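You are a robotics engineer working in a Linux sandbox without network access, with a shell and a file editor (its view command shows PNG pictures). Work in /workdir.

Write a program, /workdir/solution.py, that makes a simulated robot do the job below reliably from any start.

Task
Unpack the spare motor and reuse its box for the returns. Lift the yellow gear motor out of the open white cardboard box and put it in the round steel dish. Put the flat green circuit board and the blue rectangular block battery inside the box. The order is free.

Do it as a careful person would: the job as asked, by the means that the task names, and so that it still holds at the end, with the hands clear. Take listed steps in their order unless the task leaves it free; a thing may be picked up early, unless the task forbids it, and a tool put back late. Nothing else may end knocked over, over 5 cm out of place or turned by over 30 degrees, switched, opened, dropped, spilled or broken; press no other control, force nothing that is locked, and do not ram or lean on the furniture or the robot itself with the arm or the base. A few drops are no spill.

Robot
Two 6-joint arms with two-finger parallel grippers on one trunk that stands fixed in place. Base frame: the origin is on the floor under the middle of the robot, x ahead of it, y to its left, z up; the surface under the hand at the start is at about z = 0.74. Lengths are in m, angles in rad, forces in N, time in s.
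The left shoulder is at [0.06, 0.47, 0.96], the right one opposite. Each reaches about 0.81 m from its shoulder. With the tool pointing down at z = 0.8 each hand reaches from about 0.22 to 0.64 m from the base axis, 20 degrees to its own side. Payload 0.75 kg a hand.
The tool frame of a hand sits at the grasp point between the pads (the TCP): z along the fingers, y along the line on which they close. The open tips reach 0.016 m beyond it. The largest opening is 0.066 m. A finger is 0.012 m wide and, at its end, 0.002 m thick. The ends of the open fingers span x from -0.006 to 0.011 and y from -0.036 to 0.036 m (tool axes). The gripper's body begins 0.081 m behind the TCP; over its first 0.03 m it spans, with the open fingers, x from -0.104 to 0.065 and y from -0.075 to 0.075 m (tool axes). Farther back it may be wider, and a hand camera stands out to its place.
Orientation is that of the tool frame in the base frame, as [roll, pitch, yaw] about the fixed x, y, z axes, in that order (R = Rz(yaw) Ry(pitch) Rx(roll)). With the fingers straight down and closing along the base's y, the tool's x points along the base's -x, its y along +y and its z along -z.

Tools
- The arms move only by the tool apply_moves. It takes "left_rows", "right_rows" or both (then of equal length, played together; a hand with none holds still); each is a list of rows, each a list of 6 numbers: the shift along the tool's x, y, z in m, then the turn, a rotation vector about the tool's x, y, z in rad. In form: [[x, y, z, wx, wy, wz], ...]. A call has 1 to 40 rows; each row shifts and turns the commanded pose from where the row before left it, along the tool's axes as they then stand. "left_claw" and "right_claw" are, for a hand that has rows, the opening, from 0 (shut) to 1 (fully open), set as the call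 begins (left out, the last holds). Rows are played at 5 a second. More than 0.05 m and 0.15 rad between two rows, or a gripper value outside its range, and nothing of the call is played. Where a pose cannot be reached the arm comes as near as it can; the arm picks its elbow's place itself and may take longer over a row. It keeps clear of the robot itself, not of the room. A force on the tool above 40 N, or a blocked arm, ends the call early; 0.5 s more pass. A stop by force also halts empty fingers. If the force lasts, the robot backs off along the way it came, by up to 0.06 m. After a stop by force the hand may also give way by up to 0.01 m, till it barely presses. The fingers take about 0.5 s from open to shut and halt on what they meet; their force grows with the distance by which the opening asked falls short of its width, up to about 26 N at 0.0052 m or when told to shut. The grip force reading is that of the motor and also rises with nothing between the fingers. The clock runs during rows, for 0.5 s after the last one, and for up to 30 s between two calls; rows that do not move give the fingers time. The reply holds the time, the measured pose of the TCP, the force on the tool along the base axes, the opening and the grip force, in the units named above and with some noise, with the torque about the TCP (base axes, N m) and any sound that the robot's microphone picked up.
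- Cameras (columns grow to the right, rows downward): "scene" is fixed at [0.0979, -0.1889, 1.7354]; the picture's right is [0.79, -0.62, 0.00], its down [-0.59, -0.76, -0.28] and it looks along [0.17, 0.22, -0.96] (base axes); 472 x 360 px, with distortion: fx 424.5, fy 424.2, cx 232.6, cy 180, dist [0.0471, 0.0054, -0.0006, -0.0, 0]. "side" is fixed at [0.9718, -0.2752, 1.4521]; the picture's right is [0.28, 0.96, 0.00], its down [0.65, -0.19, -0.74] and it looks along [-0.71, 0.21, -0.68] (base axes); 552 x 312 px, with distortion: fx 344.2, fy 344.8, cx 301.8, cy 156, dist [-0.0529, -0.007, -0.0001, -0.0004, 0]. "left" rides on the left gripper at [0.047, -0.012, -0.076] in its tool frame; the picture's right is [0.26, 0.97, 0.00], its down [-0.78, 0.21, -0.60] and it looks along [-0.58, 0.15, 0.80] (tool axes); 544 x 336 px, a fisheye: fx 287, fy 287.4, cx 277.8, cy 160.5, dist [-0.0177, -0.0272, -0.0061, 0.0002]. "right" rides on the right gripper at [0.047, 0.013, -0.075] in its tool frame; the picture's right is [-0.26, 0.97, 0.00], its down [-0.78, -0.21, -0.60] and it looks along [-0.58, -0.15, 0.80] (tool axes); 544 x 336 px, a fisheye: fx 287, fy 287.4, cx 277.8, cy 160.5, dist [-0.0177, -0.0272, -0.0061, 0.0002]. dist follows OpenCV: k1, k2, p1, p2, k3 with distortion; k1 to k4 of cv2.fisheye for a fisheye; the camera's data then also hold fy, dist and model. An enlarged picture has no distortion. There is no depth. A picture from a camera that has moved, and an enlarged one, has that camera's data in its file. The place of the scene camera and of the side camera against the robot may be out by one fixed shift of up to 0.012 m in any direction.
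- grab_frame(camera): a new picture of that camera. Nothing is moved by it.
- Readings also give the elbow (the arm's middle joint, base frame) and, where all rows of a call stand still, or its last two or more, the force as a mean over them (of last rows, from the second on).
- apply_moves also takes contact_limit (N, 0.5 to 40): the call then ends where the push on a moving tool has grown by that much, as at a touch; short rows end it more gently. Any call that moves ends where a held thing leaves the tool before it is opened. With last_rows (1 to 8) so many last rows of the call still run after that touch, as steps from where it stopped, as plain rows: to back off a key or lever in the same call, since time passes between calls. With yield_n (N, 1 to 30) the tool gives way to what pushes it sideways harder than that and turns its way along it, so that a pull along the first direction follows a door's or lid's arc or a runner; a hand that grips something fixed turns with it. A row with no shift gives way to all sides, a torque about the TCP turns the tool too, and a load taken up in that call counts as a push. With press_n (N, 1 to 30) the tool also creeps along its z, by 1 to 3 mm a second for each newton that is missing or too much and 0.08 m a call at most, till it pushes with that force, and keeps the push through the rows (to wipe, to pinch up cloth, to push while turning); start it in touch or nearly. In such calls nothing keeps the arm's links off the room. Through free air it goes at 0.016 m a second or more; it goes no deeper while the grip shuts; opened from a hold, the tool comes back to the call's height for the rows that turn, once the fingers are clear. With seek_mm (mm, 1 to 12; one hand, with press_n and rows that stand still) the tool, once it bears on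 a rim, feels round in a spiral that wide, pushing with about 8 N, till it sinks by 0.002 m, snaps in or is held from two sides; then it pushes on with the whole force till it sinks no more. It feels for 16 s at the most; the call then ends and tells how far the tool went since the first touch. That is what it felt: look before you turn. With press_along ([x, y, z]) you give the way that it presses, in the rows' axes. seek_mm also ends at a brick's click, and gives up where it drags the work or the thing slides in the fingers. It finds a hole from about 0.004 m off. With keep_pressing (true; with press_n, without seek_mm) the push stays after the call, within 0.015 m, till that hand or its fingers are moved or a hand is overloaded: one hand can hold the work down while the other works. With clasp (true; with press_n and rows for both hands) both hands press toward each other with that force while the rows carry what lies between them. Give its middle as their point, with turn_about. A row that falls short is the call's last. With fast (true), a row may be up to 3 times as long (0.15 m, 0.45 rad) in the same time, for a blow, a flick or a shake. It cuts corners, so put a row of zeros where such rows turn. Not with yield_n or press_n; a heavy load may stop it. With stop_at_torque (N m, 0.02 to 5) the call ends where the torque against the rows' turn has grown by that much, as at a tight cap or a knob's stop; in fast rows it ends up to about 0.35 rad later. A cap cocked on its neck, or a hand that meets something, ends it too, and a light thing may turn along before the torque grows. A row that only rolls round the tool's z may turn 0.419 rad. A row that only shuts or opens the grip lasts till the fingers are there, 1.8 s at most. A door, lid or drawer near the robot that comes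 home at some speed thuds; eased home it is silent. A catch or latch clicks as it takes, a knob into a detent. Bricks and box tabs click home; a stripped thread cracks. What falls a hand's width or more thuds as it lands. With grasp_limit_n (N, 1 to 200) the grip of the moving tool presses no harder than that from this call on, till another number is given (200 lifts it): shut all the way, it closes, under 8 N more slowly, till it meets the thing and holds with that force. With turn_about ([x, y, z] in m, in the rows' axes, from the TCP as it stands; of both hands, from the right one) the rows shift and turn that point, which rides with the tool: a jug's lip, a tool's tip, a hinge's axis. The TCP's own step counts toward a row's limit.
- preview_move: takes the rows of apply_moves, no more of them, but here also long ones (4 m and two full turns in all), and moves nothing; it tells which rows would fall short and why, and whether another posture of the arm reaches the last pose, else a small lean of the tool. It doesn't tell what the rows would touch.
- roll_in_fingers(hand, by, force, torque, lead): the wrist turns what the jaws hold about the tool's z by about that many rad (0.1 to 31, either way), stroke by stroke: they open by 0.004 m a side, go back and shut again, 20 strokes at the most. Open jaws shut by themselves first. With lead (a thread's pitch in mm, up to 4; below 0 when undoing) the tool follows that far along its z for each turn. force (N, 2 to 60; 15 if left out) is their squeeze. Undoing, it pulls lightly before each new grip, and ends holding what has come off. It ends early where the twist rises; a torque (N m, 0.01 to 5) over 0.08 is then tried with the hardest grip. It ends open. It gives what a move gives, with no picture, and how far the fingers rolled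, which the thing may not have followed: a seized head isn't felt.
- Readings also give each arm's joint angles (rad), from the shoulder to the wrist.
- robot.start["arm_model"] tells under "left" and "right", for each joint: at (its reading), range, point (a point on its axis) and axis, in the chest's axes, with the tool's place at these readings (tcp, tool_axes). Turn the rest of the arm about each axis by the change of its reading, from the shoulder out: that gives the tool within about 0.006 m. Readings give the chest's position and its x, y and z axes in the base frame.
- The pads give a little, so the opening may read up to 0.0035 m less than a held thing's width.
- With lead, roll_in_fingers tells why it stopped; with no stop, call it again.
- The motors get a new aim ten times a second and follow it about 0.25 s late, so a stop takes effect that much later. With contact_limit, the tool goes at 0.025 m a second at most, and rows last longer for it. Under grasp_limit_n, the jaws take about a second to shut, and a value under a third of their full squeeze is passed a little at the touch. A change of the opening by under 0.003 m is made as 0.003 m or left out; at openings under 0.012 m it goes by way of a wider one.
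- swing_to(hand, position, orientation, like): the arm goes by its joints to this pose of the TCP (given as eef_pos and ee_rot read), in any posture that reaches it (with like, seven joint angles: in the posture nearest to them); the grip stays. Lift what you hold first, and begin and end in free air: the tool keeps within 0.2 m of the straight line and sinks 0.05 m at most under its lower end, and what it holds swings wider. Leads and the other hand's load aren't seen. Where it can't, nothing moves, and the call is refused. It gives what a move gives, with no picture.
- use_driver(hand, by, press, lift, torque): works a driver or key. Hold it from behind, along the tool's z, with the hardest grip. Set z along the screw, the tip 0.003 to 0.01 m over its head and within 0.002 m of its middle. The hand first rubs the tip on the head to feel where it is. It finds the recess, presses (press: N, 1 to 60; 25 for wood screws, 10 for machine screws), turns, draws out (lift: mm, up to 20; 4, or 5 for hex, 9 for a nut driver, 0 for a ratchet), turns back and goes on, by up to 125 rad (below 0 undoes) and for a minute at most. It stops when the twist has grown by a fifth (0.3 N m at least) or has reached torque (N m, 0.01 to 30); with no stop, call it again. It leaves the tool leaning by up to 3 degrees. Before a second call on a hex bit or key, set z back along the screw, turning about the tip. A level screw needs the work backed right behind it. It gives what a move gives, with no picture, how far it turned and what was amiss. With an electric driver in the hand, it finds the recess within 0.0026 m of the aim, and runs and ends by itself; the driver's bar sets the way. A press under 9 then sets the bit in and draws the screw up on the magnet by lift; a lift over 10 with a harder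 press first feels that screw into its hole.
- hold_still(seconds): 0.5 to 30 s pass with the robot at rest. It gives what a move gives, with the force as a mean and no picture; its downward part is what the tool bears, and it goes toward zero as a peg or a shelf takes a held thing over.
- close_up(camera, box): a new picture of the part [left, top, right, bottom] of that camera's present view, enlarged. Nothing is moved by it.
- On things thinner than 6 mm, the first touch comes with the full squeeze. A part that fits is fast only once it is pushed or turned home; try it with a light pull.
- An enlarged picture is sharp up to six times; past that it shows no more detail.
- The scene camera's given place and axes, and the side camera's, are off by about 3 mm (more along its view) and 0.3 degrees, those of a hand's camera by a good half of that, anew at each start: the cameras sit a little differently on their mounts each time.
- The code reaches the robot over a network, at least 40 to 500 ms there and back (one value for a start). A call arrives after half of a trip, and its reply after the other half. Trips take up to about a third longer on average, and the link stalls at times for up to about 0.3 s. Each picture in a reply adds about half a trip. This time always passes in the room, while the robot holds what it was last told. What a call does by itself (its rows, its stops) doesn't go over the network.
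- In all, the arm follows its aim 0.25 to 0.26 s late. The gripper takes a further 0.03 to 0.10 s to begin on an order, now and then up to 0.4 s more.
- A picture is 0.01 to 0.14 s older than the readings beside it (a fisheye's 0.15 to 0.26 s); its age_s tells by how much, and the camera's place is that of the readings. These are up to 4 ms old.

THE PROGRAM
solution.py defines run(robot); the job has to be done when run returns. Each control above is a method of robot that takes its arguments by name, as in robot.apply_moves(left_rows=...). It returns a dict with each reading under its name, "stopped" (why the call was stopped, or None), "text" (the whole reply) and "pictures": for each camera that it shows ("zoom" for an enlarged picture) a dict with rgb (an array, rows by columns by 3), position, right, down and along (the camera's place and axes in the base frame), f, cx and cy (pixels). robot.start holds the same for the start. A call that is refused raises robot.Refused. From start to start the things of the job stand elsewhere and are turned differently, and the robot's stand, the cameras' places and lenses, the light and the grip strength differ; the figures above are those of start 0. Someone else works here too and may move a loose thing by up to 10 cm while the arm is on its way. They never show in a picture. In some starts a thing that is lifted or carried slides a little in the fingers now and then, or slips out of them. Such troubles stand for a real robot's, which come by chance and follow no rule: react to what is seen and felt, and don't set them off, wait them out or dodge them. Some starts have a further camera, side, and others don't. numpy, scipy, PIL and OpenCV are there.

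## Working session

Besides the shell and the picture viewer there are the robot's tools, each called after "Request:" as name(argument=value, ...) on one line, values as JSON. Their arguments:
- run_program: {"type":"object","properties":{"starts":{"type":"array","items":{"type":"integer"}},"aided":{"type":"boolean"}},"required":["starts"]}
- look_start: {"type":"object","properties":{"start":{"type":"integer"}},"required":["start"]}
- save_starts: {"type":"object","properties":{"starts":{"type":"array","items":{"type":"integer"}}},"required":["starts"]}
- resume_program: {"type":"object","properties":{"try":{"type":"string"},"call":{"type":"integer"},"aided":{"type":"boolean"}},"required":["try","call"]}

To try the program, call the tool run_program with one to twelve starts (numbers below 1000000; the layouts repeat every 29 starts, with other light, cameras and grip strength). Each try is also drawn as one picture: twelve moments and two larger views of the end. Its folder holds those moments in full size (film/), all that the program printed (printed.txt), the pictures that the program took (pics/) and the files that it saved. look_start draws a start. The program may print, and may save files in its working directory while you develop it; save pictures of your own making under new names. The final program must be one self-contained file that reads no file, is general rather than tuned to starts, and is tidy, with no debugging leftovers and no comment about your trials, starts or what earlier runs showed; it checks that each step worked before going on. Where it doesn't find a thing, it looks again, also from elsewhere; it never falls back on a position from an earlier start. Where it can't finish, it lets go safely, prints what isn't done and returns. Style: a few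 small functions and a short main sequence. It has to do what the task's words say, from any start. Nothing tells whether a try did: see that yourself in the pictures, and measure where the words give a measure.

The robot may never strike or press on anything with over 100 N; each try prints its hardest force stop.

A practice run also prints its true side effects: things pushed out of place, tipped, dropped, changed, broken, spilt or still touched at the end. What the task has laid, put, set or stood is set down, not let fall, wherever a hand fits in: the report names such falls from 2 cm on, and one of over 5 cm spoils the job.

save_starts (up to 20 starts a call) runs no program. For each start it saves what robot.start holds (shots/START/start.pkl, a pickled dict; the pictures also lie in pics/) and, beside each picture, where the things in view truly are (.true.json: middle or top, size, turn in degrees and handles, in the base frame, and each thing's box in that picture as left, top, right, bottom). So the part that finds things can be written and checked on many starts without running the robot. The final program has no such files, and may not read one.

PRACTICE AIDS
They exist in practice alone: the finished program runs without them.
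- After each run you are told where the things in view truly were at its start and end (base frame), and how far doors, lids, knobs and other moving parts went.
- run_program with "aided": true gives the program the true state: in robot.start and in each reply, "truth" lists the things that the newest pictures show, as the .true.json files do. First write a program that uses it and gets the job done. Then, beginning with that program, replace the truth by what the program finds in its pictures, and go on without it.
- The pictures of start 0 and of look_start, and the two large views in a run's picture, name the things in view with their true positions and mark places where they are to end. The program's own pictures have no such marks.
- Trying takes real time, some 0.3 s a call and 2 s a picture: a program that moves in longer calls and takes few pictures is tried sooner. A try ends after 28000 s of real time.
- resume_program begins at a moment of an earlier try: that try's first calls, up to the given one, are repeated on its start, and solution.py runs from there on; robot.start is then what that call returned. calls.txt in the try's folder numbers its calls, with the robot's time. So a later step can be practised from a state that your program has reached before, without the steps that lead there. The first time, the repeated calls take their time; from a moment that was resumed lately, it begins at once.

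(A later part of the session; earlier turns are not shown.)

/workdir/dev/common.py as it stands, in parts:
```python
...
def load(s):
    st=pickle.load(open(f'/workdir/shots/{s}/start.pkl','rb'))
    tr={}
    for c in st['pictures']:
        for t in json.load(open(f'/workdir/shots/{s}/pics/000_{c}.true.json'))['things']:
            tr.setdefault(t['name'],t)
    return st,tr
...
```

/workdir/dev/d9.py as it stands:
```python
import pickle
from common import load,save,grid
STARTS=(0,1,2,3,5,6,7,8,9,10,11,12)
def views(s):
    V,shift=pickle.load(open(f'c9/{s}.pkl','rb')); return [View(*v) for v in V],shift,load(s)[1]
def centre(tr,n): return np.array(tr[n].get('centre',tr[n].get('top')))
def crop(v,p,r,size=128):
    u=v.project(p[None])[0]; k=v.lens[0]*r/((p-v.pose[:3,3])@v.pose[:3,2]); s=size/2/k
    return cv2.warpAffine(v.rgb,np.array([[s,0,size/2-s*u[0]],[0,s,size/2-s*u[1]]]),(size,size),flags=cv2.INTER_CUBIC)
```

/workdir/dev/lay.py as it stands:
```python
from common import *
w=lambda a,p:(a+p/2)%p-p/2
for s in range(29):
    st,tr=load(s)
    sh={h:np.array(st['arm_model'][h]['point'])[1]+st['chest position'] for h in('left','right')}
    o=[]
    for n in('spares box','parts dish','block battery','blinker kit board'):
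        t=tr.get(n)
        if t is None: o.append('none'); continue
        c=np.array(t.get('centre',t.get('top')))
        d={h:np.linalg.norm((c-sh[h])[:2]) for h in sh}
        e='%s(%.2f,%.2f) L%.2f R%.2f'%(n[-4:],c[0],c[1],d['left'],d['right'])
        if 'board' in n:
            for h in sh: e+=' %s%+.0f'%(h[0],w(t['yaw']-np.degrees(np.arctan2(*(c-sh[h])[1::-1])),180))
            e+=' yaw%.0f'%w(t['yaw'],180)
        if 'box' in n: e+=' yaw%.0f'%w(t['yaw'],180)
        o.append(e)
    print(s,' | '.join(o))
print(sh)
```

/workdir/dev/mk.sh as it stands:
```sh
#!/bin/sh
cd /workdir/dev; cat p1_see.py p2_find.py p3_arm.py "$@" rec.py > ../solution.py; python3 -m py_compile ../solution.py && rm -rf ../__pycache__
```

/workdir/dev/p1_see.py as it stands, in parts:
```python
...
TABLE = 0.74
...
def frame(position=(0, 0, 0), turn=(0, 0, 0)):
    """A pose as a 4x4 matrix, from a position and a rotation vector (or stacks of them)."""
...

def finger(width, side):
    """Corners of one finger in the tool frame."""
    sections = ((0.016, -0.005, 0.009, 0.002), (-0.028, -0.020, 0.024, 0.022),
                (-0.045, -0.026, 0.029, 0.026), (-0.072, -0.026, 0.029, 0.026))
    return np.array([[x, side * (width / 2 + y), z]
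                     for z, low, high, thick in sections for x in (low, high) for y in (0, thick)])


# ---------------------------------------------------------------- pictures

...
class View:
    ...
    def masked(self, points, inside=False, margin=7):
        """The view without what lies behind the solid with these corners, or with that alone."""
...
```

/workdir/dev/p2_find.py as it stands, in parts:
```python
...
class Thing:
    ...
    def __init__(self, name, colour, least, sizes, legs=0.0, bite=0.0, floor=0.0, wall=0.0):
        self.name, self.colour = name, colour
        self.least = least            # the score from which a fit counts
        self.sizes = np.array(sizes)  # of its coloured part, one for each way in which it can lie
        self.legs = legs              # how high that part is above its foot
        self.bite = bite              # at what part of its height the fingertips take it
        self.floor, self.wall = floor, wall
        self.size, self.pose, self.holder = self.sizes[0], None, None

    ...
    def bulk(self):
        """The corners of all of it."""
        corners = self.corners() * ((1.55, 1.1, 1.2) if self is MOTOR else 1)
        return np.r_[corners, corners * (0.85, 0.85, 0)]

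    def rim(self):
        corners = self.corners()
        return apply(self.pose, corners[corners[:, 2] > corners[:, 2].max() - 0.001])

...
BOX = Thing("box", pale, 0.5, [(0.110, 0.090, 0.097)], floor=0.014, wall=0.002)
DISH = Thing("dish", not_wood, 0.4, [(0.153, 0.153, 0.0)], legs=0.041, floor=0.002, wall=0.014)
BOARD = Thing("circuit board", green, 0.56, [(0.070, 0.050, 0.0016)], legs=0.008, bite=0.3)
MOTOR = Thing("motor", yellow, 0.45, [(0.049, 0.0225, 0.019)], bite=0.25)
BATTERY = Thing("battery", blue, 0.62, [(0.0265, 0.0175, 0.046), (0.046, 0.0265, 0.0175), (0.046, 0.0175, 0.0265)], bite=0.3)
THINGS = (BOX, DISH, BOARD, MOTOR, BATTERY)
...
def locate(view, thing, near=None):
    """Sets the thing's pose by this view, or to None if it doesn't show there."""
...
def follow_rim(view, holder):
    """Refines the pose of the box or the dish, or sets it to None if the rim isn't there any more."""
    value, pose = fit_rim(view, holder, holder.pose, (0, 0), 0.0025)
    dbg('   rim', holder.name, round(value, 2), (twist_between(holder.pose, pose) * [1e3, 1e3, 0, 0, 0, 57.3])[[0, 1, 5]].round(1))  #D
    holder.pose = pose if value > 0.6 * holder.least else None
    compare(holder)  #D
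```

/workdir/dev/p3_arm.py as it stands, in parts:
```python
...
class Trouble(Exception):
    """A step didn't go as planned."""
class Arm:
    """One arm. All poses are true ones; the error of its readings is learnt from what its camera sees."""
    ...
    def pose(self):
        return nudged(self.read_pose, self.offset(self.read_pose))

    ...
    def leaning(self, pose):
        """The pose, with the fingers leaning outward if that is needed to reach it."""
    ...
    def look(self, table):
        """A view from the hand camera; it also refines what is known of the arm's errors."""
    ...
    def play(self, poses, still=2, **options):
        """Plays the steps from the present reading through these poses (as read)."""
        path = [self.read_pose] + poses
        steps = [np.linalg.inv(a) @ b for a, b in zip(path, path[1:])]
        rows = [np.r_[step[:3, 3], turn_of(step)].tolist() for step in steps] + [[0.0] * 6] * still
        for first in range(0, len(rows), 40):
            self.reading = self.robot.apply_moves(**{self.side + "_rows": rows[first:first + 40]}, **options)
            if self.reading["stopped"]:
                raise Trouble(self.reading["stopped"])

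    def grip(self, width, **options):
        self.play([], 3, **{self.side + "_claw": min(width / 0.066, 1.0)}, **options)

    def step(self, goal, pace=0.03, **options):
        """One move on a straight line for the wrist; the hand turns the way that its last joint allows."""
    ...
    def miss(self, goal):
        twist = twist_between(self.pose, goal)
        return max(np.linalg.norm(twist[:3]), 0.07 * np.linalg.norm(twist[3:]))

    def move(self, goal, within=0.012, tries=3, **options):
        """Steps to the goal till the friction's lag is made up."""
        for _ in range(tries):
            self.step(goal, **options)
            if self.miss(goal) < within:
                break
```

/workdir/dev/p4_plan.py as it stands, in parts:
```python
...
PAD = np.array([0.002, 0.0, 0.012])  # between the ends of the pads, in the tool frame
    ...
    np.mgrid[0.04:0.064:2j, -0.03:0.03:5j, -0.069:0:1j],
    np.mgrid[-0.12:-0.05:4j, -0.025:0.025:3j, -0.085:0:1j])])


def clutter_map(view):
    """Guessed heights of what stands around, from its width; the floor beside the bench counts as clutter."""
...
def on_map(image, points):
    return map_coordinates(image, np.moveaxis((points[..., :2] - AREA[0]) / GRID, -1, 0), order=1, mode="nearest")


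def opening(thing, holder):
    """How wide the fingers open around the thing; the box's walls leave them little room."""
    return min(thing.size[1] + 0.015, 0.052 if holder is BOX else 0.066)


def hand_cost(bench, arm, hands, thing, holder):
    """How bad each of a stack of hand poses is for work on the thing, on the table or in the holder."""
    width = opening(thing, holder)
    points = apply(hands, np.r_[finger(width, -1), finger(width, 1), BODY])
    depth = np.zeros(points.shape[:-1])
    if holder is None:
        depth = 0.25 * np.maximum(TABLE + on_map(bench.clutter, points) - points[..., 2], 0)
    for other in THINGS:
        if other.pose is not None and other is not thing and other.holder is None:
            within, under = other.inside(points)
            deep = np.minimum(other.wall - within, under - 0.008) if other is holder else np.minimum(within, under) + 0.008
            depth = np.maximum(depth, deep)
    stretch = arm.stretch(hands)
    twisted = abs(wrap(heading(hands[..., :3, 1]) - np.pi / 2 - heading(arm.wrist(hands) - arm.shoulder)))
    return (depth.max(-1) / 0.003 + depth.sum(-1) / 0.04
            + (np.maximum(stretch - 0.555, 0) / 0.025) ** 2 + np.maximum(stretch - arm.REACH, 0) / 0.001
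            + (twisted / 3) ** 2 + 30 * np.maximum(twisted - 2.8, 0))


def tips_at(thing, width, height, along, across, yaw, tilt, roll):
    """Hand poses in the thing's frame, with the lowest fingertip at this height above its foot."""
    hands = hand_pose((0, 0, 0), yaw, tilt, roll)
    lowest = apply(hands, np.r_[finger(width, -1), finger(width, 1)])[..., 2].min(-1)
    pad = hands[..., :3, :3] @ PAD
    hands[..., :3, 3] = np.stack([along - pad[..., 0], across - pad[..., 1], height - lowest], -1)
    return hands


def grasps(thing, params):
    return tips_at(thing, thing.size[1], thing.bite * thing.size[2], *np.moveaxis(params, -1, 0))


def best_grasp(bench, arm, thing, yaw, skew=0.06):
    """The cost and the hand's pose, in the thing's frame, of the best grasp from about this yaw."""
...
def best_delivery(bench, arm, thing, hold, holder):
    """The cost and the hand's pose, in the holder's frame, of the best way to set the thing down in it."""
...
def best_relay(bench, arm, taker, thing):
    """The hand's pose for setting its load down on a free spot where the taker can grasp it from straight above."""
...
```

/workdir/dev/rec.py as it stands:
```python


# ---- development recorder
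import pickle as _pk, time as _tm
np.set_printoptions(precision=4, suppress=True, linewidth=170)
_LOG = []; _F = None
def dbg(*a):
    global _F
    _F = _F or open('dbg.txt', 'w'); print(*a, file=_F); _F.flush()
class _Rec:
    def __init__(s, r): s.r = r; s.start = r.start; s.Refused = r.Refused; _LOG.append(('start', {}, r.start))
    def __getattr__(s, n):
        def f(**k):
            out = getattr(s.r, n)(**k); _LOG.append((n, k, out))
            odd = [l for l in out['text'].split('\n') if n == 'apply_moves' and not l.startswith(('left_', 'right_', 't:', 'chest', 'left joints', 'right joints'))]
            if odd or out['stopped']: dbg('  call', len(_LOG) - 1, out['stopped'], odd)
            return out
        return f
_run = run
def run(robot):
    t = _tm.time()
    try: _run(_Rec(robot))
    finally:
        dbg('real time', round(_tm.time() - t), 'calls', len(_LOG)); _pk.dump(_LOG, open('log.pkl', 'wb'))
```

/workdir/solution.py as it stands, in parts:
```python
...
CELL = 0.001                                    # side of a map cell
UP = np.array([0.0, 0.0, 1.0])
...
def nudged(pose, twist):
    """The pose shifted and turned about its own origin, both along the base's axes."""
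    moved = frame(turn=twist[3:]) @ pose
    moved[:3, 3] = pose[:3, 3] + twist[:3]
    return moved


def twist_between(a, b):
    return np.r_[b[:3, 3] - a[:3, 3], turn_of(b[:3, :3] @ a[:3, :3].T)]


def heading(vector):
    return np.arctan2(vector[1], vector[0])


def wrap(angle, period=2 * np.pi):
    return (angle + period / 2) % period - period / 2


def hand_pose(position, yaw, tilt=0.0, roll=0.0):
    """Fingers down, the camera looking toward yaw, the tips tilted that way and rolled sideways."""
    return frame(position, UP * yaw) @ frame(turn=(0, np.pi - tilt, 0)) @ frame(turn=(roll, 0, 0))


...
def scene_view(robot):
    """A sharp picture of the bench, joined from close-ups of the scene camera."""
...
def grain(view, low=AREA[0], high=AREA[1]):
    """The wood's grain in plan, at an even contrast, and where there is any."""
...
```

```bash
cd /workdir/dev; cat exp_c.py; ls ../runs; ls ../runs/009_start0; python3 lay.py | head -40; cat ../shots/0/pics/000_scene.true.json | head -c 1500
```

```text
def run(robot):
    arms=[Arm(robot,s) for s in ('left','right')]
    for a in arms: a.move(hand_pose((.25,a.shoulder[1],1.08),0),tries=1)
    scene=scene_view(robot); table=grain(scene)[0]
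    for a in arms:
        s=np.sign(a.shoulder[1])
        for p,yaw in (((.30,.30*s,.95),.7*s),((.33,.14*s,.93),-2.0*s),((.40,.17*s,.93),-.6*s)):
            a.step(hand_pose(p,yaw)); q=a.pose; n=a.looks; a.look(table); t=twist_between(q,a.pose)
            dbg('look',len(_LOG)-1,a.looks>n,np.round(t[:3]*1e3,1),np.round(np.degrees(t[3:]),2),'shift',a.errors[8:11]*1e3)
        a.step(hand_pose((.25,a.shoulder[1],1.08),0))
003_start0
004_start1
004_start10
004_start2
004_start3
005_start0
006_start4
007_start1
008_start1
009_start0
009_start1
009_start10
009_start11
009_start12
009_start2
009_start3
009_start5
009_start6
009_start7
009_start8
009_start9
calls.txt
dbg.txt
film
film.png
log.pkl
pics
printed.txt
solution.py
0  box(0.39,-0.12) L0.67 R0.48 yaw-7 | dish(0.28,0.11) L0.42 R0.62 | tery(0.30,-0.24) L0.75 R0.33 | oard(0.62,-0.07) L0.78 R0.69 l-76 r+25 yaw60
1  box(0.37,0.01) L0.55 R0.57 yaw19 | dish(0.34,0.34) L0.31 R0.86 | tery(0.39,-0.26) L0.80 R0.39 | oard(0.62,0.06) L0.70 R0.77 l+65 r-15 yaw28
2  box(0.35,-0.09) L0.63 R0.48 yaw38 | dish(0.30,0.16) L0.39 R0.67 | tery(0.34,-0.27) L0.79 R0.34 | oard(0.51,0.03) L0.63 R0.67 l+62 r-31 yaw17
3  box(0.32,0.00) L0.54 R0.54 yaw-1 | dish(0.30,0.24) L0.33 R0.75 | tery(0.34,-0.25) L0.78 R0.36 | oard(0.61,-0.05) L0.76 R0.69 l-63 r+36 yaw73
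4  box(0.27,-0.11) L0.62 R0.41 yaw-16 | dish(0.27,0.09) L0.44 R0.60 | tery(0.34,-0.25) L0.77 R0.36 | oard(0.52,-0.04) L0.68 R0.63 l-42 r+47 yaw-90
5  box(0.30,-0.03) L0.55 R0.51 yaw-89 | dish(0.28,0.26) L0.31 R0.76 | tery(0.37,-0.30) L0.83 R0.35 | oard(0.59,0.05) L0.67 R0.74 l-34 r+62 yaw-73
6  box(0.32,0.03) L0.51 R0.57 yaw44 | dish(0.31,0.30) L0.31 R0.81 | tery(0.36,-0.15) L0.69 R0.44 | oard(0.61,0.15) L0.64 R0.83 l+4 r-74 yaw-26
7  box(0.31,-0.09) L0.62 R0.45 yaw26 | dish(0.26,0.11) L0.41 R0.62 | tery(0.25,-0.24) L0.74 R0.29 | oard(0.60,-0.09) L0.78 R0.66 l+36 r-45 yaw-10
8  box(0.32,-0.07) L0.59 R0.48 yaw19 | dish(0.29,0.14) L0.40 R0.65 | tery(0.41,-0.33) L0.87 R0.38 | oard(0.62,-0.06) L0.77 R0.69 l+26 r-53 yaw-17
9  box(0.40,-0.04) L0.61 R0.54 yaw66 | dish(0.53,0.14) L0.58 R0.77 | tery(0.24,-0.12) L0.62 R0.39 | oard(0.63,-0.29) L0.95 R0.60 l+1 r-69 yaw-52
10  box(0.40,0.01) L0.58 R0.59 yaw17 | dish(0.36,0.18) L0.42 R0.71 | tery(0.42,-0.22) L0.78 R0.44 | oard(0.53,-0.03) L0.69 R0.64 l-81 r+9 yaw52
11  box(0.37,-0.02) L0.58 R0.54 yaw33 | dish(0.28,0.24) L0.32 R0.75 | tery(0.37,-0.20) L0.73 R0.41 | oard(0.57,0.01) L0.68 R0.70 l-48 r+46 yaw-90
12  box(0.41,-0.08) L0.66 R0.53 yaw-73 | dish(0.54,0.14) L0.59 R0.78 | tery(0.22,-0.23) L0.72 R0.29 | oard(0.64,-0.28) L0.95 R0.61 l-9 r-80 yaw-62
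13  box(0.32,-0.09) L0.62 R0.46 yaw-45 | dish(0.28,0.23) L0.33 R0.73 | tery(0.23,-0.19) L0.68 R0.33 | oard(0.46,-0.02) L0.63 R0.60 l+70 r-29 yaw19
14  box(0.41,0.06) L0.54 R0.64 yaw-90 | dish(0.31,0.31) L0.30 R0.82 | tery(0.30,-0.26) L0.77 R0.32 | oard(0.61,0.04) L0.70 R0.76 l-53 r+46 yaw89
15  box(0.29,0.04) L0.49 R0.56 yaw62 | dish(0.25,0.23) L0.30 R0.73 | tery(0.23,-0.26) L0.75 R0.27 | oard(0.58,0.01) L0.69 R0.71 l+22 r-63 yaw-20
16  box(0.38,-0.04) L0.60 R0.54 yaw-66 | dish(0.36,0.24) L0.38 R0.77 | tery(0.24,-0.25) L0.74 R0.29 | oard(0.61,0.06) L0.69 R0.77 l-53 r+46 yaw-90
17  box(0.38,-0.14) L0.69 R0.46 yaw74 | dish(0.30,0.14) L0.41 R0.65 | tery(0.28,-0.29) L0.80 R0.28 | oard(0.60,-0.06) L0.76 R0.68 l-34 r+65 yaw-78
18  box(0.29,-0.05) L0.57 R0.48 yaw-41 | dish(0.27,0.27) L0.29 R0.77 | tery(0.43,-0.27) L0.83 R0.42 | oard(0.57,0.01) L0.68 R0.70 l-48 r+46 yaw-90
19  box(0.28,-0.05) L0.56 R0.48 yaw-76 | dish(0.32,0.12) L0.44 R0.65 | tery(0.34,-0.19) L0.72 R0.40 | oard(0.55,-0.01) L0.69 R0.67 l-35 r+57 yaw-80
20  box(0.34,-0.17) L0.70 R0.41 yaw-78 | dish(0.27,0.07) L0.45 R0.58 | tery(0.29,-0.28) L0.79 R0.30 | oard(0.57,-0.06) L0.74 R0.66 l+74 r-11 yaw28
21  box(0.26,-0.18) L0.68 R0.35 yaw5 | dish(0.29,0.14) L0.40 R0.66 | tery(0.27,-0.36) L0.86 R0.23 | oard(0.45,-0.01) L0.62 R0.60 l+49 r-52 yaw-2
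22  box(0.29,0.19) L0.37 R0.70 yaw-29 | dish(0.28,0.46) L0.22 R0.95 | tery(0.33,-0.16) L0.69 R0.41 | oard(0.59,0.19) L0.59 R0.85 l-60 r+40 yaw-88
23  box(0.31,-0.07) L0.59 R0.48 yaw62 | dish(0.59,0.15) L0.62 R0.81 | tery(0.37,-0.21) L0.74 R0.41 | oard(0.63,-0.28) L0.94 R0.60 l-70 r+38 yaw57
24  box(0.28,-0.10) L0.61 R0.43 yaw10 | dish(0.35,0.12) L0.46 R0.66 | tery(0.32,-0.37) L0.88 R0.28 | oard(0.60,-0.17) L0.84 R0.62 l+45 r-34 yaw-5
25  box(0.29,0.13) L0.41 R0.64 yaw74 | dish(0.34,0.37) L0.30 R0.89 | tery(0.31,-0.20) L0.71 R0.37 | oard(0.64,0.15) L0.66 R0.85 l+19 r-57 yaw-10
26  box(0.34,-0.06) L0.59 R0.50 yaw70 | dish(0.28,0.13) L0.41 R0.64 | tery(0.23,-0.28) L0.77 R0.25 | oard(0.52,-0.04) L0.68 R0.63 l-42 r+47 yaw-90
27  box(0.31,-0.07) L0.60 R0.47 yaw45 | dish(0.29,0.13) L0.41 R0.64 | tery(0.31,-0.35) L0.86 R0.28 | oard(0.58,0.01) L0.69 R0.70 l+32 r-53 yaw-10
28  box(0.27,0.12) L0.41 R0.62 yaw37 | dish(0.35,0.38) L0.30 R0.89 | tery(0.40,-0.07) L0.64 R0.53 | oard(0.64,0.14) L0.66 R0.84 l-84 r+20 yaw67
{'left': array([0.06  , 0.4701, 0.96  ]), 'right': array([ 0.06  , -0.4699,  0.96  ])}
{"time_s": 0.0, "things": [{"name": "gear motor", "centre": [0.383, -0.118, 0.766], "size": [0.029, 0.071, 0.024], "yaw": 173.0, "tilt": 0, "foot_top_z": [0.754, 0.778], "box": [298, 186, 321, 213]}, {"name": "parts dish", "top": [0.278, 0.113, 0.754], "size": [0.094, 0.094], "yaw": -13.0}, {"name": "blinker kit board", "centre": [0.621, -0.073, 0.746], "size": [0.07, 0.05, 0.012], "yaw": -120.0, "tilt": 0, "foot_top_z": [0.74, 0.752], "box": [354, 115, 381, 144]}, {"name": "spares box", "centre": [0.385, -0.12, 0.788], "size": [0.11, 0.09, 0.097], "yaw": 173.0, "tilt": 0, "foot_top_z": [0.74, 0.837], "box": [279, 163, 347, 229]}, {"name": "block battery", "centre": [0.303, -0.242, 0.764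], "size": [0.026, 0.018, 0.048], "yaw": 82.0, "tilt": 0, "foot_top_z": [0.74, 0.788], "box": [310, 256, 326, 271]}, {"name": "steel parts dish", "centre": [0.278, 0.113, 0.761], "size": [0.15, 0.146, 0.042], "yaw": -13.0, "tilt": 0, "foot_top_z": [0.74, 0.782], "box": [181, 122, 244, 181]}, {"name": "foam pad", "centre": [0.385, -0.12, 0.748], "size": [0.034, 0.058, 0.012], "yaw": 173.0, "tilt": 0, "foot_top_z": [0.742, 0.754], "box": [296, 194, 322, 216]}, {"name": "red probe", "centre": [0.478, -0.215, 0.745], "size": [0.11, 0.015, 0.01], "yaw": -90.0, "tilt": 0, "foot_top_z": [0.74, 0.75], "handles": [[0.478, -0.23, 0.745]], "box": [348, 191, 382, 228]}, {"name": "black probe", "centre": [0.52, -0.215, 0.745], "size": [0.11, 0.015, 0.01], "yaw": -90.0, "tilt": 0, "foot_top_z": [0.74, 0.75]
```

View /workdir/dev/h.png

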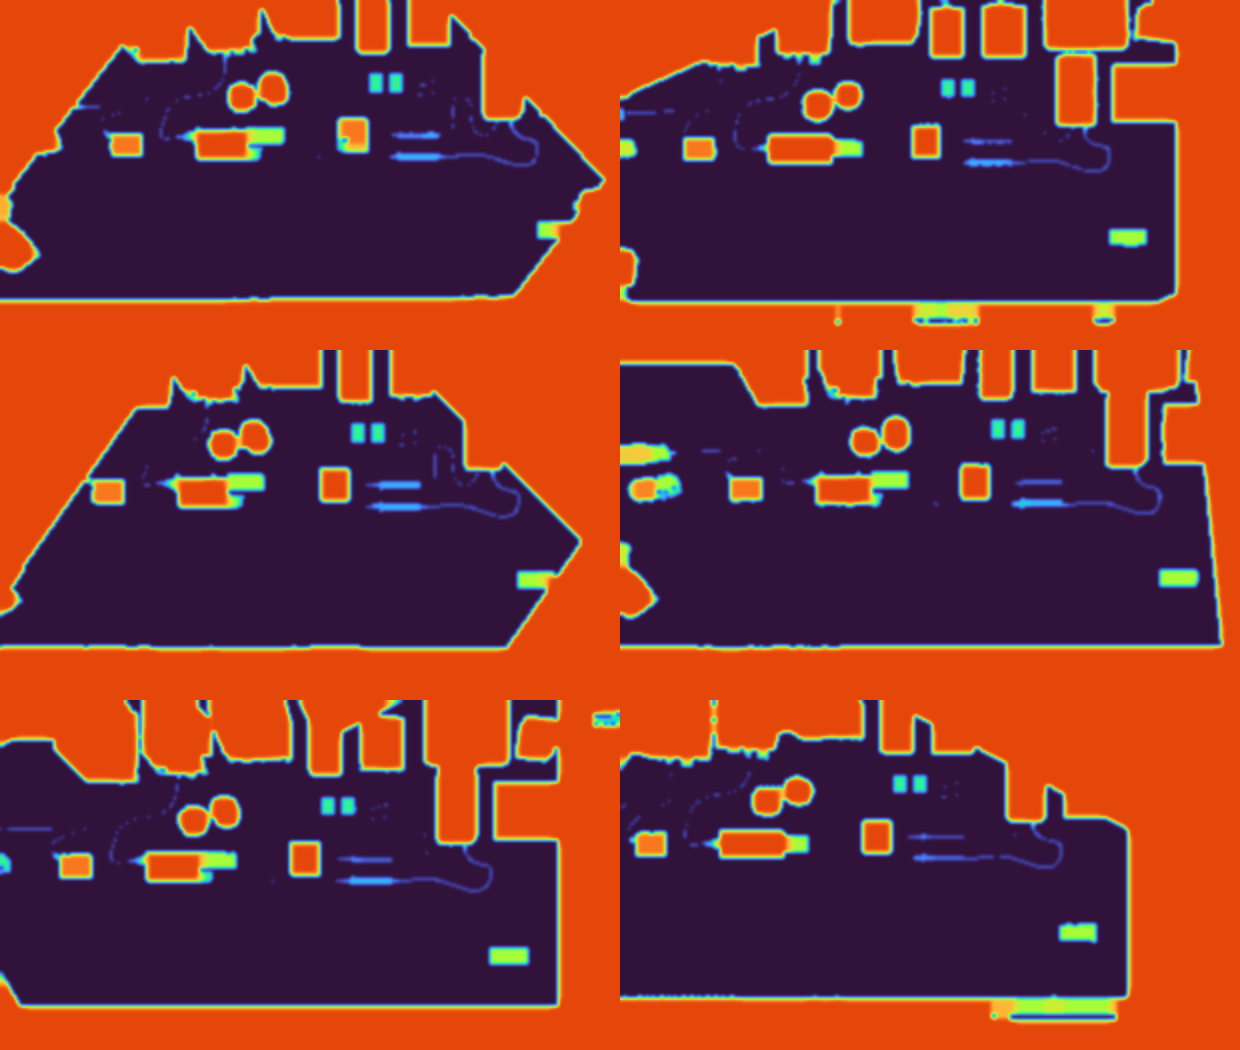

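View /workdir/start0/pics/000_side.png

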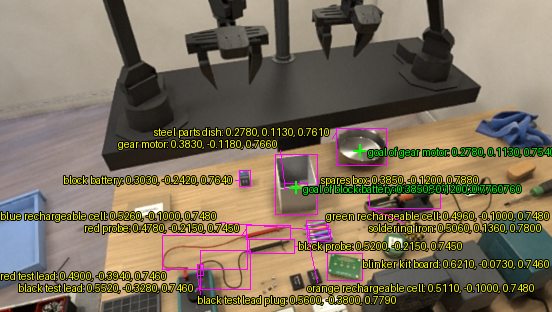

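```bash
cd /workdir/dev; python3 - <<'E'
import pickle
L=pickle.load(open('../runs/008_start1/log.pkl','rb'))
for i,(n,k,o) in enumerate(L):
    if n=='grab_frame': print(i,n,[x for x in o if x!='pictures']); break
for i,(n,k,o) in enumerate(L):
    if 'press_n' in k: print(i,{a:(b if 'rows' not in a else (len(b),b[0])) for a,b in k.items()}); print(o['text'][-300:])
E
ls; grep -n "press" -B12 -A12 exp_b.py | head -80
```

```text
15 grab_frame ['stopped', 'text', 'taken', 'truth']
33 {'left_rows': (8, [0.0, 0.0, 0.0, 0.0, 0.0, 0.0]), 'press_n': 6, 'press_along': [0.5800160927322888, 0.0006563479554380667, 0.8146047516304641]}
_finger_force: 0.0
right_joint angles: [-0.035, -0.557, 0.0, 2.019, 0.019, 1.688, -0.026]
right_elbow: [-0.0479, -0.4659, 1.246]
left joints allow a turn about the tool's z of: [2.967, -2.967]
chest position: [0.0, -0.0001, 0.96]
chest axes: [[1.0, 0.0, 0.0001], [0.0, 1.0, 0.0], [-0.0001, 0.0, 1.0]]
35 {'left_rows': (5, [0, 0, 0, 0.031218497482798386, 5.717591020974406e-05, 0.04203521052537002]), 'press_n': 6, 'press_along': [0.5962293828347106, 0.001091979448279096, 0.8028133846825327], 'turn_about': [0.009, 0, 0.016]}
_finger_force: 0.1
right_joint angles: [-0.035, -0.557, 0.0, 2.019, 0.019, 1.688, -0.026]
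right_elbow: [-0.0479, -0.4659, 1.246]
left joints allow a turn about the tool's z of: [2.443, -3.491]
chest position: [0.0, -0.0001, 0.96]
chest axes: [[1.0, 0.0, 0.0001], [0.0, 1.0, 0.0], [-0.0001, 0.0, 1.0]]
37 {'left_rows': (5, [0, 0, 0, 0.03211838074928877, -2.9223022787784063e-06, 0.04135173983745112]), 'press_n': 6, 'press_along': [0.6134158872428258, -5.581186234515521e-05, 0.7897600560696475], 'turn_about': [0.009, 0, 0.016]}
_finger_force: 0.0
right_joint angles: [-0.035, -0.557, 0.0, 2.019, 0.019, 1.688, -0.026]
right_elbow: [-0.0479, -0.4659, 1.246]
left joints allow a turn about the tool's z of: [2.269, -3.665]
chest position: [0.0, -0.0001, 0.96]
chest axes: [[1.0, 0.0, 0.0001], [0.0, 1.0, 0.0], [-0.0001, 0.0, 1.0]]
39 {'left_rows': (5, [0.0036665012954470236, -0.00185482953191939, -0.00284892535142727, 0, 0, 0]), 'press_n': 6, 'press_along': [0.61291937517174, -0.0020423517103540035, 0.7901428151534223]}
rce: 0.0
right_joint angles: [-0.035, -0.559, 0.0, 2.019, 0.019, 1.688, -0.026]
right_elbow: [-0.0479, -0.4659, 1.246]
left joints allow a turn about the tool's z of: [2.269, -3.84]
chest position: [-0.0001, -0.0002, 0.96]
chest axes: [[1.0, 0.0, 0.0002], [0.0, 1.0, 0.0001], [-0.0002, -0.0001, 1.0]]
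c9
cache9.py
col.py
common.py
d9.py
exp_a.py
exp_b.py
exp_c.py
fitm.py
g0.png
g12.png
g18.png
g24.png
g6.png
h.png
kin.py
lay.py
lib0.py
mk.sh
ortho.py
p1_see.py
p2_find.py
p2_old.py
p3_arm.py
p4_plan.py
prof.py
rec.py
reg.pkl
reg.py
t2.py
t3.py
t_find.py
v1.py
v2.py
v3.py
v4.py
v5.py
v6.py
21-        dbg('tilt',np.degrees(tilt)); return g
22-    def lower(g,hs=(.03,.02,.012,.006,0)):
23-        for h in hs:
24-            q=g@frame((0,0,-h)); a.step(q,pace=.01); show(a,q,h)
25-    a=arms[0]
26-    for yaw in (.6,-.7,-2.0):
27-        a.move(hand_pose((.33,.2,.95),yaw),tries=1); look(a)
28-    c,byaw=truth('blinker kit board'); out=heading(c-a.shoulder)
29-    a.grip(.044)
30-    g=tilted(np.r_[c[:2],.7496],out)
31-    a.step(g@frame((0,0,-.14))); look(a); a.step(g@frame((0,0,-.08))); look(a); a.step(g@frame((0,0,-.05))); look(a)
32-    lower(g,(.03,.02,.012,.006,.002))
33:    def press(rows,n=6):
34:        a.reading=robot.apply_moves(left_rows=rows,press_n=n,press_along=(a.pose[:3,:3].T@-UP).tolist()); dbg(a.reading['text'][:200].replace('\n',' | ')); show(a,g,'press')
35:    press([[0.]*6]*8); truth('blinker kit board')
36-    # twist about the vertical through the tips, by 25 degrees each
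37-    for k in range(2):
38-        p=a.pose; sign=-np.sign(wrap(byaw-out,np.pi))
39-        dbg('sign',sign,np.degrees(wrap(byaw-out,np.pi)))
40-        w=(p[:3,:3].T@UP*sign*np.radians(15)/5).tolist()
41:        a.reading=robot.apply_moves(left_rows=[[0,0,0]+w]*5,press_n=6,press_along=(p[:3,:3].T@-UP).tolist(),turn_about=[.009,0,.016]); dbg(a.reading['text'][:200].replace('\n',' | ')); show(a,g,'twist'); truth('blinker kit board')
42-    p=a.pose; d=(p[:3,:3].T@np.r_[-np.cos(out),-np.sin(out),0]*.005).tolist()
43:    press([d+[0,0,0]]*5); truth('blinker kit board'); look(a)
44-    a.move(nudged(a.pose,np.r_[0,0,.06,0,0,0])); truth('blinker kit board')
```

```bash
cd /workdir/dev; python3 - <<'E'
s=open('p1_see.py').read()
old=s[s.index('def finger(width, side):'):s.index('# ---------------------------------------------------------------- pictures')]
new='''def finger(width, side):
    """Points on the edges of one finger, in the tool frame."""
    sections = ((0.016, -0.005, 0.009, 0.002), (-0.006, -0.013, 0.017, 0.012), (-0.028, -0.020, 0.024, 0.022),
                (-0.045, -0.026, 0.029, 0.026), (-0.058, -0.026, 0.029, 0.026), (-0.072, -0.026, 0.029, 0.026))
    return np.array([[x, side * (width / 2 + y), z]
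                     for z, low, high, thick in sections for x in (low, high) for y in (0, thick)])


'''
open('p1_see.py','w').write(s.replace(old,new))
s=open('p2_find.py').read()
s=s.replace('legs=0.008, bite=0.3)','legs=0.008, bite=0.002)').replace('[(0.049, 0.0225, 0.019)], bite=0.25)','[(0.049, 0.0225, 0.019)], bite=0.005)').replace('(0.046, 0.0175, 0.0265)], bite=0.3)','(0.046, 0.0175, 0.0265)], bite=0.004)')
s=s.replace("# at what part of its height the fingertips take it","# how high above its foot the fingertips take it, at the least")
open('p2_find.py','w').write(s)
s=open('p4_plan.py').read()
s=s.replace('''    np.mgrid[-0.12:-0.05:4j, -0.025:0.025:3j, -0.085:0:1j])])
''','''    np.mgrid[-0.12:-0.05:4j, -0.025:0.025:3j, -0.085:0:1j])])
BODY = np.r_[BODY, BODY - (0, 0, 0.045)]                    # and the way on which it comes
''')
s=s.replace('''    depth = np.zeros(points.shape[:-1])
    if holder is None:
        depth = 0.25 * np.maximum(TABLE + on_map(bench.clutter, points) - points[..., 2], 0)
''','''    depth = np.maximum(TABLE - points[..., 2], 0)
    if holder is None:
        depth += 0.25 * np.maximum(TABLE + on_map(bench.clutter, points) - points[..., 2], 0)
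''')
s=s.replace('''deep = np.minimum(other.wall - within, under - 0.008) if other is holder else np.minimum(within, under) + 0.008''','''deep = np.minimum(other.wall - within, under) if other is holder else np.minimum(within, under) + 0.008''')
s=s.replace('''    return tips_at(thing, thing.size[1], thing.bite * thing.size[2], *np.moveaxis(params, -1, 0))''','''    return tips_at(thing.size[1], max(thing.bite, thing.size[2] - 0.022), *np.moveaxis(params, -1, 0))''')
s=s.replace('def tips_at(thing, width,','def tips_at(width,').replace('''"""Hand poses in the thing's frame, with the lowest fingertip at this height above its foot."""''','''"""Hand poses in a thing's frame, with the lowest fingertip at this height above its foot."""''')
open('p4_plan.py','w').write(s)
E
python3 t3.py 0 1 3 9 10 11 12
```

```text
0 motor l st0.577 tilt34 c35.7 al-6 -> 0.0 st0.301 tilt34 | r st0.477 tilt 0 c0.0 al-2 -> 1.9 st0.571 tilt13
0 board r st0.577 tilt36 c4.4 al-9 [turn -16 c2.2 st0.568 tilt36] -> 9.7 st0.448 tilt11
0 ttery l st0.586 tilt59 c46.4 al11 -> 13.3 st0.577 tilt33 | r st0.337 tilt 0 c0.1 al2 -> 0.0 st0.482 tilt 0
1 motor l st0.554 tilt 0 c0.0 al-2 -> 0.0 st0.311 tilt 0 | r st0.559 tilt 7 c0.2 al1 -> 160.0 st0.665 tilt49
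1 board l st0.581 tilt45 c46.3 al-34 [turn -63 c2.5 st0.568 tilt38] -> 18.0 st0.500 tilt24 | r st0.577 tilt58 c29.9 al-33 [turn 17 c22.1 st0.577 tilt49] -> 23.7 st0.532 tilt25
1 ttery r st0.389 tilt 0 c0.0 al2 -> 0.2 st0.559 tilt 3
3 motor l st0.540 tilt 0 c0.0 al-2 -> 0.0 st0.339 tilt 0 | r st0.545 tilt 0 c0.0 al2 -> 38.8 st0.577 tilt42
3 board l st0.635 tilt51 c124.8 al31 [turn 65 c32.5 st0.579 tilt61] -> 21.7 st0.437 tilt27 | r st0.577 tilt41 c7.8 al-17 [turn -35 c3.4 st0.577 tilt33] -> 12.4 st0.485 tilt15
3 ttery l st0.597 tilt67 c53.8 al15 -> 14.6 st0.446 tilt35 | r st0.361 tilt 1 c0.1 al2 -> 0.0 st0.543 tilt 1
9 motor l st0.577 tilt11 c3.9 al-1 -> 0.0 st0.537 tilt11 | r st0.546 tilt 1 c0.2 al2 -> 55.9 st0.590 tilt45
9 board r st0.574 tilt18 c1.4 al3 [turn 67 c0.2 st0.558 tilt11] -> 3.1 st0.541 tilt 5
9 ttery l st0.560 tilt17 c0.5 al-2 -> 0.1 st0.557 tilt18 | r st0.395 tilt 1 c0.1 al-2 -> 0.2 st0.547 tilt 1
10 motor l st0.561 tilt 7 c0.2 al0 -> 0.0 st0.396 tilt 7 | r st0.570 tilt 7 c0.5 al-0 -> 15.7 st0.577 tilt36
10 board l st0.617 tilt42 c82.6 al3 [turn 51 c8.7 st0.577 tilt41] -> 16.3 st0.521 tilt19 | r st0.535 tilt32 c4.9 al-10 [turn 29 c1.7 st0.564 tilt30] -> 8.2 st0.566 tilt11
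10 ttery l st0.594 tilt67 c50.8 al-15 -> 16.7 st0.479 tilt38 | r st0.442 tilt 1 c0.2 al2 -> 0.5 st0.563 tilt 7
11 motor l st0.557 tilt 6 c0.1 al-1 -> 0.0 st0.294 tilt 6 | r st0.545 tilt 0 c0.1 al2 -> 26.2 st0.577 tilt46
11 board l st0.577 tilt41 c9.1 al19 [turn 48 c2.0 st0.566 tilt34] -> 13.2 st0.523 tilt17 | r st0.577 tilt43 c17.6 al-27 [turn -48 c3.1 st0.577 tilt35] -> 15.1 st0.490 tilt18
11 ttery l st0.612 tilt55 c90.6 al-9 -> 8.2 st0.505 tilt29 | r st0.409 tilt 0 c0.1 al2 -> 0.2 st0.543 tilt 0
12 motor l st0.597 tilt21 c56.0 al2 -> 0.0 st0.514 tilt21 | r st0.528 tilt 0 c0.0 al-2 -> 73.2 st0.606 tilt45
12 board r st0.577 tilt29 c7.8 al4 [turn 79 c0.4 st0.559 tilt14] -> 7.6 st0.498 tilt11
12 ttery l st0.577 tilt44 c7.3 al-8 -> 8.8 st0.577 tilt28 | r st0.293 tilt 1 c0.2 al-2 -> 0.0 st0.534 tilt 1
```

```bash
cd /workdir/dev; cat > p5_act.py <<'E'


# ---------------------------------------------------------------- moving near things

CARRY = 0.905  # height of the TCP between places


def backed(arm, hand, height, aside=0.0):
    """The hand drawn back along its fingers to this height, and aside to give its camera a better view."""
    return arm.leaning(hand @ frame((aside, 0, (height - hand[2, 3]) / hand[2, 2])))


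def heights(start, end, stride):
    return np.linspace(start, end, int(abs(end - start) / stride) + 2)[1:]


def rise(arm):
    """Straight up off whatever the hand touches, then back along the fingers."""
    if arm.pose[2, 3] < CARRY - 0.03:
        clear = arm.leaning(nudged(arm.pose, np.r_[UP * 0.025, 0, 0, 0]))
        arm.move(clear, still=0)
        for height in heights(clear[2, 3], CARRY, 0.03):
            arm.step(backed(arm, clear, height), still=0)


def lower(arm, hand, early=0.0):
    """Along the fingers to the pose, in short steps; the way may end so much earlier."""
    arm.move(backed(arm, hand, arm.pose[2, 3] - 0.005), 0.004, 2)
    for height in heights(arm.pose[2, 3], hand[2, 3] + 0.004, 0.012):
        arm.step(backed(arm, hand, height), still=1)
        if arm.pose[2, 3] - height > 0.008:
            arm.step(backed(arm, hand, height), still=1)
        if arm.pose[2, 3] - height > 0.008:
            if arm.pose[2, 3] - hand[2, 3] > early:
                raise Trouble("something is in the hand's way")
            return
    arm.step(hand)


def look_at(bench, arm, target):
    """Finds the target anew with the hand's camera."""
    view, place = arm.look(bench.table), target.pose[:3, 3]
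    holder = target if target in (BOX, DISH) else target.holder
    if holder:
        follow_rim(view, holder)
    if target is not holder:
        locate(view, target, place)
    if target.pose is None or (holder and holder.pose is None):
        raise Trouble(f"the {target.name} isn't where it was")
    return view


def close_in(bench, arm, target, hand, plan):
    """Brings the hand just over the target. After each look at it, plan gives the pose to go to."""
    height = CARRY
    for _ in range(5):
        arm.move(backed(arm, hand, height, 0.015))
        look_at(bench, arm, target)
        before, hand = hand, plan(hand)
        if np.linalg.norm(twist_between(before, hand) / ([0.02] * 3 + [0.4] * 3)) > 1:
            rise(arm)
            height = CARRY
        elif height == CARRY:
            height = TABLE + (target.holder or target).bulk()[:, 2].max() + 0.045
        else:
            return hand
    raise Trouble(f"the {target.name} doesn't stay in its place")


# ---------------------------------------------------------------- the steps of the job

HOPELESS = 40  # the cost of a pose that isn't worth trying
DETOUR = 5     # the cost of handling a thing once more


def pick(bench, arm, thing, grasp):
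    def plan(hand):
        cost, grasp = best_grasp(bench, arm, thing, 0 if hand[:3, 1] @ thing.pose[:3, 1] > 0 else np.pi)
        dbg('  grasp', round(cost, 1), grasp[:3, 3])  #D
        if cost > HOPELESS:
            raise Trouble(f"the {thing.name} can't be grasped from here")
        return thing.pose @ grasp
    hand = close_in(bench, arm, thing, thing.pose @ grasp, plan)
    arm.grip(opening(thing, thing.holder))
    lower(arm, hand, 0.003)
    arm.grip(0)
    dbg('  gripped', thing.name, arm.width)  #D
    if not -0.006 < arm.width - thing.size[1] < 0.007:
        arm.grip(opening(thing, thing.holder))
        raise Trouble(f"the fingers missed the {thing.name}")
    arm.load, arm.hold = thing, np.linalg.inv(hand) @ thing.pose
    thing.pose = thing.holder = None
    rise(arm)


def set_down(arm, hand, holder):
    lower(arm, hand, 0.02)
    thing, arm.load = arm.load, None
    arm.grip(opening(thing, holder))
    rise(arm)


def set_aside(bench, arm, taker):
    hand = best_relay(bench, arm, taker, arm.load)
    for height in (CARRY, hand[2, 3] + 0.05):
        arm.move(backed(arm, hand, height))
        arm.look(bench.table)
    set_down(arm, hand, None)


def best_taker(bench, thing, holder):
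    """The arm that could best deliver the thing if it held it from straight above, after the cost of that."""
    hold = np.linalg.inv(grasps(thing, np.zeros(5)))
    return min(((best_delivery(bench, arm, thing, hold, holder)[0], arm) for arm in bench.arms), key=lambda way: way[0])


def deliver(bench, arm, holder):
    """Sets the arm's load down in the holder, or on the way where it can be taken better."""
    thing = arm.load
    least, taker = best_taker(bench, thing, holder)
    cost, hand = best_delivery(bench, arm, thing, arm.hold, holder)
    dbg('  deliver', thing.name, round(cost, 1), 'ideal', round(least, 1), taker.side)  #D
    if cost > least + DETOUR:
        return set_aside(bench, arm, taker)
    set_down(arm, close_in(bench, arm, holder, holder.pose @ hand, lambda _: holder.pose @ hand), holder)
    arm.move(backed(arm, holder.pose @ hand, CARRY, 0.02))
    if not shows_inside(look_at(bench, arm, holder), thing, holder):
        raise Trouble(f"the {thing.name} doesn't show in the {holder.name}")
    thing.holder = holder


def turn_board(bench, arm, angle):
    """Turns the board toward the angle where it lies, with both fingertips pressed on it."""
    sweep, width = np.clip(1.5 * angle, -0.7, 0.7), 0.044
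    outward = heading(BOARD.pose[:3, 3] - arm.shoulder)
    tilts = np.arange(0, 0.8, 0.02)

    def plan(_):
        hands = frame(BOARD.pose[:3, 3]) @ tips_at(width, BOARD.legs + BOARD.size[2], 0, 0, outward - sweep / 2, tilts, 0)
        return hands[np.argmin(hand_cost(bench, arm, hands, BOARD, None) + (tilts / 0.45) ** 2)]
    hand = close_in(bench, arm, BOARD, plan(None), plan)
    arm.grip(width)
    lower(arm, hand, 0.005)
    push = dict(press_n=8, press_along=(-arm.pose[2, :3]).tolist())
    arm.play([], 6, **push)
    pivot = arm.read_pose @ frame(PAD)
    pull = -0.012 * np.r_[np.cos(outward), np.sin(outward), 0]
    arm.play([nudged(pivot, np.r_[pull, UP * sweep] * part) @ frame(-PAD) for part in np.linspace(0.1, 1, 10)], **push)
    rise(arm)


def advance(bench, thing, holder):
    """Takes the thing one step on its way to the holder."""
    for arm in bench.arms:
        if arm.load:
            return deliver(bench, arm, holder)
    least, ways = best_taker(bench, thing, holder)[0], []
    for arm in bench.arms:
        for yaw in (0, np.pi):
            cost, grasp = best_grasp(bench, arm, thing, yaw)
            if cost < HOPELESS:
                delivery = best_delivery(bench, arm, thing, np.linalg.inv(grasp), holder)[0]
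                ways.append((cost + min(delivery, least + DETOUR), arm, grasp, False))
        if thing is BOARD and not thing.holder:
            cost, grasp = best_grasp(bench, arm, thing, heading(thing.pose[:3, 3] - arm.shoulder) - heading(thing.pose[:3, 0]), 1.5)
            ways.append((cost + least + 2 * DETOUR, arm, grasp, True))
    dbg('ways', thing.name, [(round(w[0], 1), w[1].side, w[3]) for w in ways])  #D
    if not ways:
        raise Trouble(f"the {thing.name} is out of reach")
    _, arm, grasp, turned = min(ways, key=lambda way: way[0])
    if turned:
        return turn_board(bench, arm, wrap(heading(grasp[:3, 1]) - np.pi / 2, np.pi))
    pick(bench, arm, thing, grasp)
    deliver(bench, arm, holder)


# ---------------------------------------------------------------- the whole job

JOBS = {MOTOR: DISH, BOARD: BOX, BATTERY: BOX}
TOUR = ((0.30, 0.30, 0.95, 0.7), (0.33, 0.14, 0.93, -2.0), (0.40, 0.17, 0.93, -0.6))  # x, y, z, yaw of the left hand


def open_jobs():
    return [(thing, holder) for thing, holder in JOBS.items() if thing.holder is not holder]


class Bench:
    """The arms, and maps of the wood's grain and of the clutter."""

    def __init__(self, robot):
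        self.robot, self.arms = robot, [Arm(robot, side) for side in ("left", "right")]
        self.table = self.clutter = None

    def park(self, arm):
        rise(arm)
        x, y, z = (0.22, 0.7, CARRY) if arm.load else (0.25, 1.0, 1.08)
        goal = hand_pose((x, y * arm.shoulder[1], z), 0)
        if arm.miss(goal) > 0.05:
            arm.step(goal, pace=0.04)

    def survey(self):
        """Finds the things with the scene camera, and with the hand cameras where that isn't enough."""
        for arm in self.arms:
            self.park(arm)
        view = scene_view(self.robot)
        self.table = grain(view)[0]
        wanted = [BOX, DISH] + [thing for thing, _ in open_jobs() if all(arm.load is not thing for arm in self.arms)]
        for thing in wanted:
            locate(view, thing)
        for arm in self.arms:
            if not arm.load and (arm.looks < 2 or any(thing.pose is None for thing in wanted)):
                self.tour(arm, wanted)
        self.clutter = clutter_map(view)
        for thing in wanted:
            if thing.pose is None:
                raise Trouble(f"the {thing.name} can't be found")

    def tour(self, arm, wanted):
        side = np.sign(arm.shoulder[1])
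        for x, y, z, yaw in TOUR:
            arm.step(hand_pose((x, y * side, z), yaw * side))
            view = arm.look(self.table)
            for thing in wanted:
                if thing.pose is None:
                    locate(view, thing)
        self.park(arm)


def run(robot):
    bench = Bench(robot)
    for _ in range(12):
        try:
            bench.survey()
            if open_jobs():
                advance(bench, *open_jobs()[0])
        except Trouble as trouble:
            print("Trouble:", trouble)
            dbg("TROUBLE", len(_LOG) - 1, trouble)  #D
        if not open_jobs():
            break
    for arm in bench.arms:
        if arm.load:
            set_aside(bench, arm, arm)
        bench.park(arm)
    for thing, holder in open_jobs():
        print(f"Not done: the {thing.name} isn't in the {holder.name}.")
E
cat >> p2_find.py <<'E'


def shows_inside(view, thing, holder):
    """Whether a good part of the thing's colour shows within the holder's rim."""
    view = view.masked(holder.rim(), inside=True, margin=2)
    area = view.plan(thing.colour(view) * view.seen, TABLE + 0.02).sum() * CELL ** 2
    dbg('   inside', thing.name, round(area / np.prod(thing.sizes[0, :2]), 2))  #D
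    return area > 0.15 * np.prod(thing.sizes[0, :2])
E
python3 - <<'E'
s=open('p3_arm.py').read()
s=s.replace('''            if self.reading["stopped"]:
                raise Trouble(self.reading["stopped"])
''','''            stopped = self.reading["stopped"]
            if self.load and (self.width < 0.008 or "left the tool" in str(stopped)):
                stopped, self.load = f"the {self.load.name} slipped out of the fingers", None
            if stopped:
                raise Trouble(stopped)
''')
open('p3_arm.py','w').write(s)
s=open('rec.py').read()
s=s.replace('''_run = run
''','''_NAMES = {'box': 'spares box', 'dish': 'steel parts dish', 'circuit board': 'blinker kit board', 'motor': 'gear motor', 'battery': 'block battery'}
def _truth(name):
    tr = _LOG[-1][2].get('truth') or []
    if isinstance(tr, dict): tr = tr.get('things', [])
    return next((t for t in tr if t['name'] == _NAMES[name]), None)
def compare(thing):
    t = next((x for n, k, o in _LOG[:-10:-1] for x in (o.get('truth') or []) if x['name'] == _NAMES[thing.name]), None)
    if t and thing.pose is not None:
        dbg('      err', thing.name, ((thing.pose[:2, 3] - t['centre'][:2]) * 1e3).round(1), round(np.degrees(wrap(heading(thing.pose[:3, 0]) - np.radians(t['yaw']), np.pi / 2))), 'true', t['centre'], t['yaw'], t['tilt'])
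_run = run
''')
open('rec.py','w').write(s)
import pickle
L=pickle.load(open('../runs/008_start1/log.pkl','rb'))
print(type(L[15][2]['truth']), str(L[15][2]['truth'])[:300])
E
./mk.sh p4_plan.py p5_act.py; wc ../solution.py
```

```text
<class 'list'> [{'name': 'gear motor', 'centre': [0.373, 0.009, 0.766], 'size': [0.029, 0.071, 0.024], 'yaw': 19.0, 'tilt': 0, 'foot_top_z': [0.754, 0.778]}, {'name': 'parts dish', 'top': [0.342, 0.34, 0.754], 'size': [0.094, 0.094], 'yaw': -94.0}, {'name': 'blinker kit board', 'centre': [0.618, 0.055, 0.746], 'si
 1019  6369 49987 ../solution.py
```

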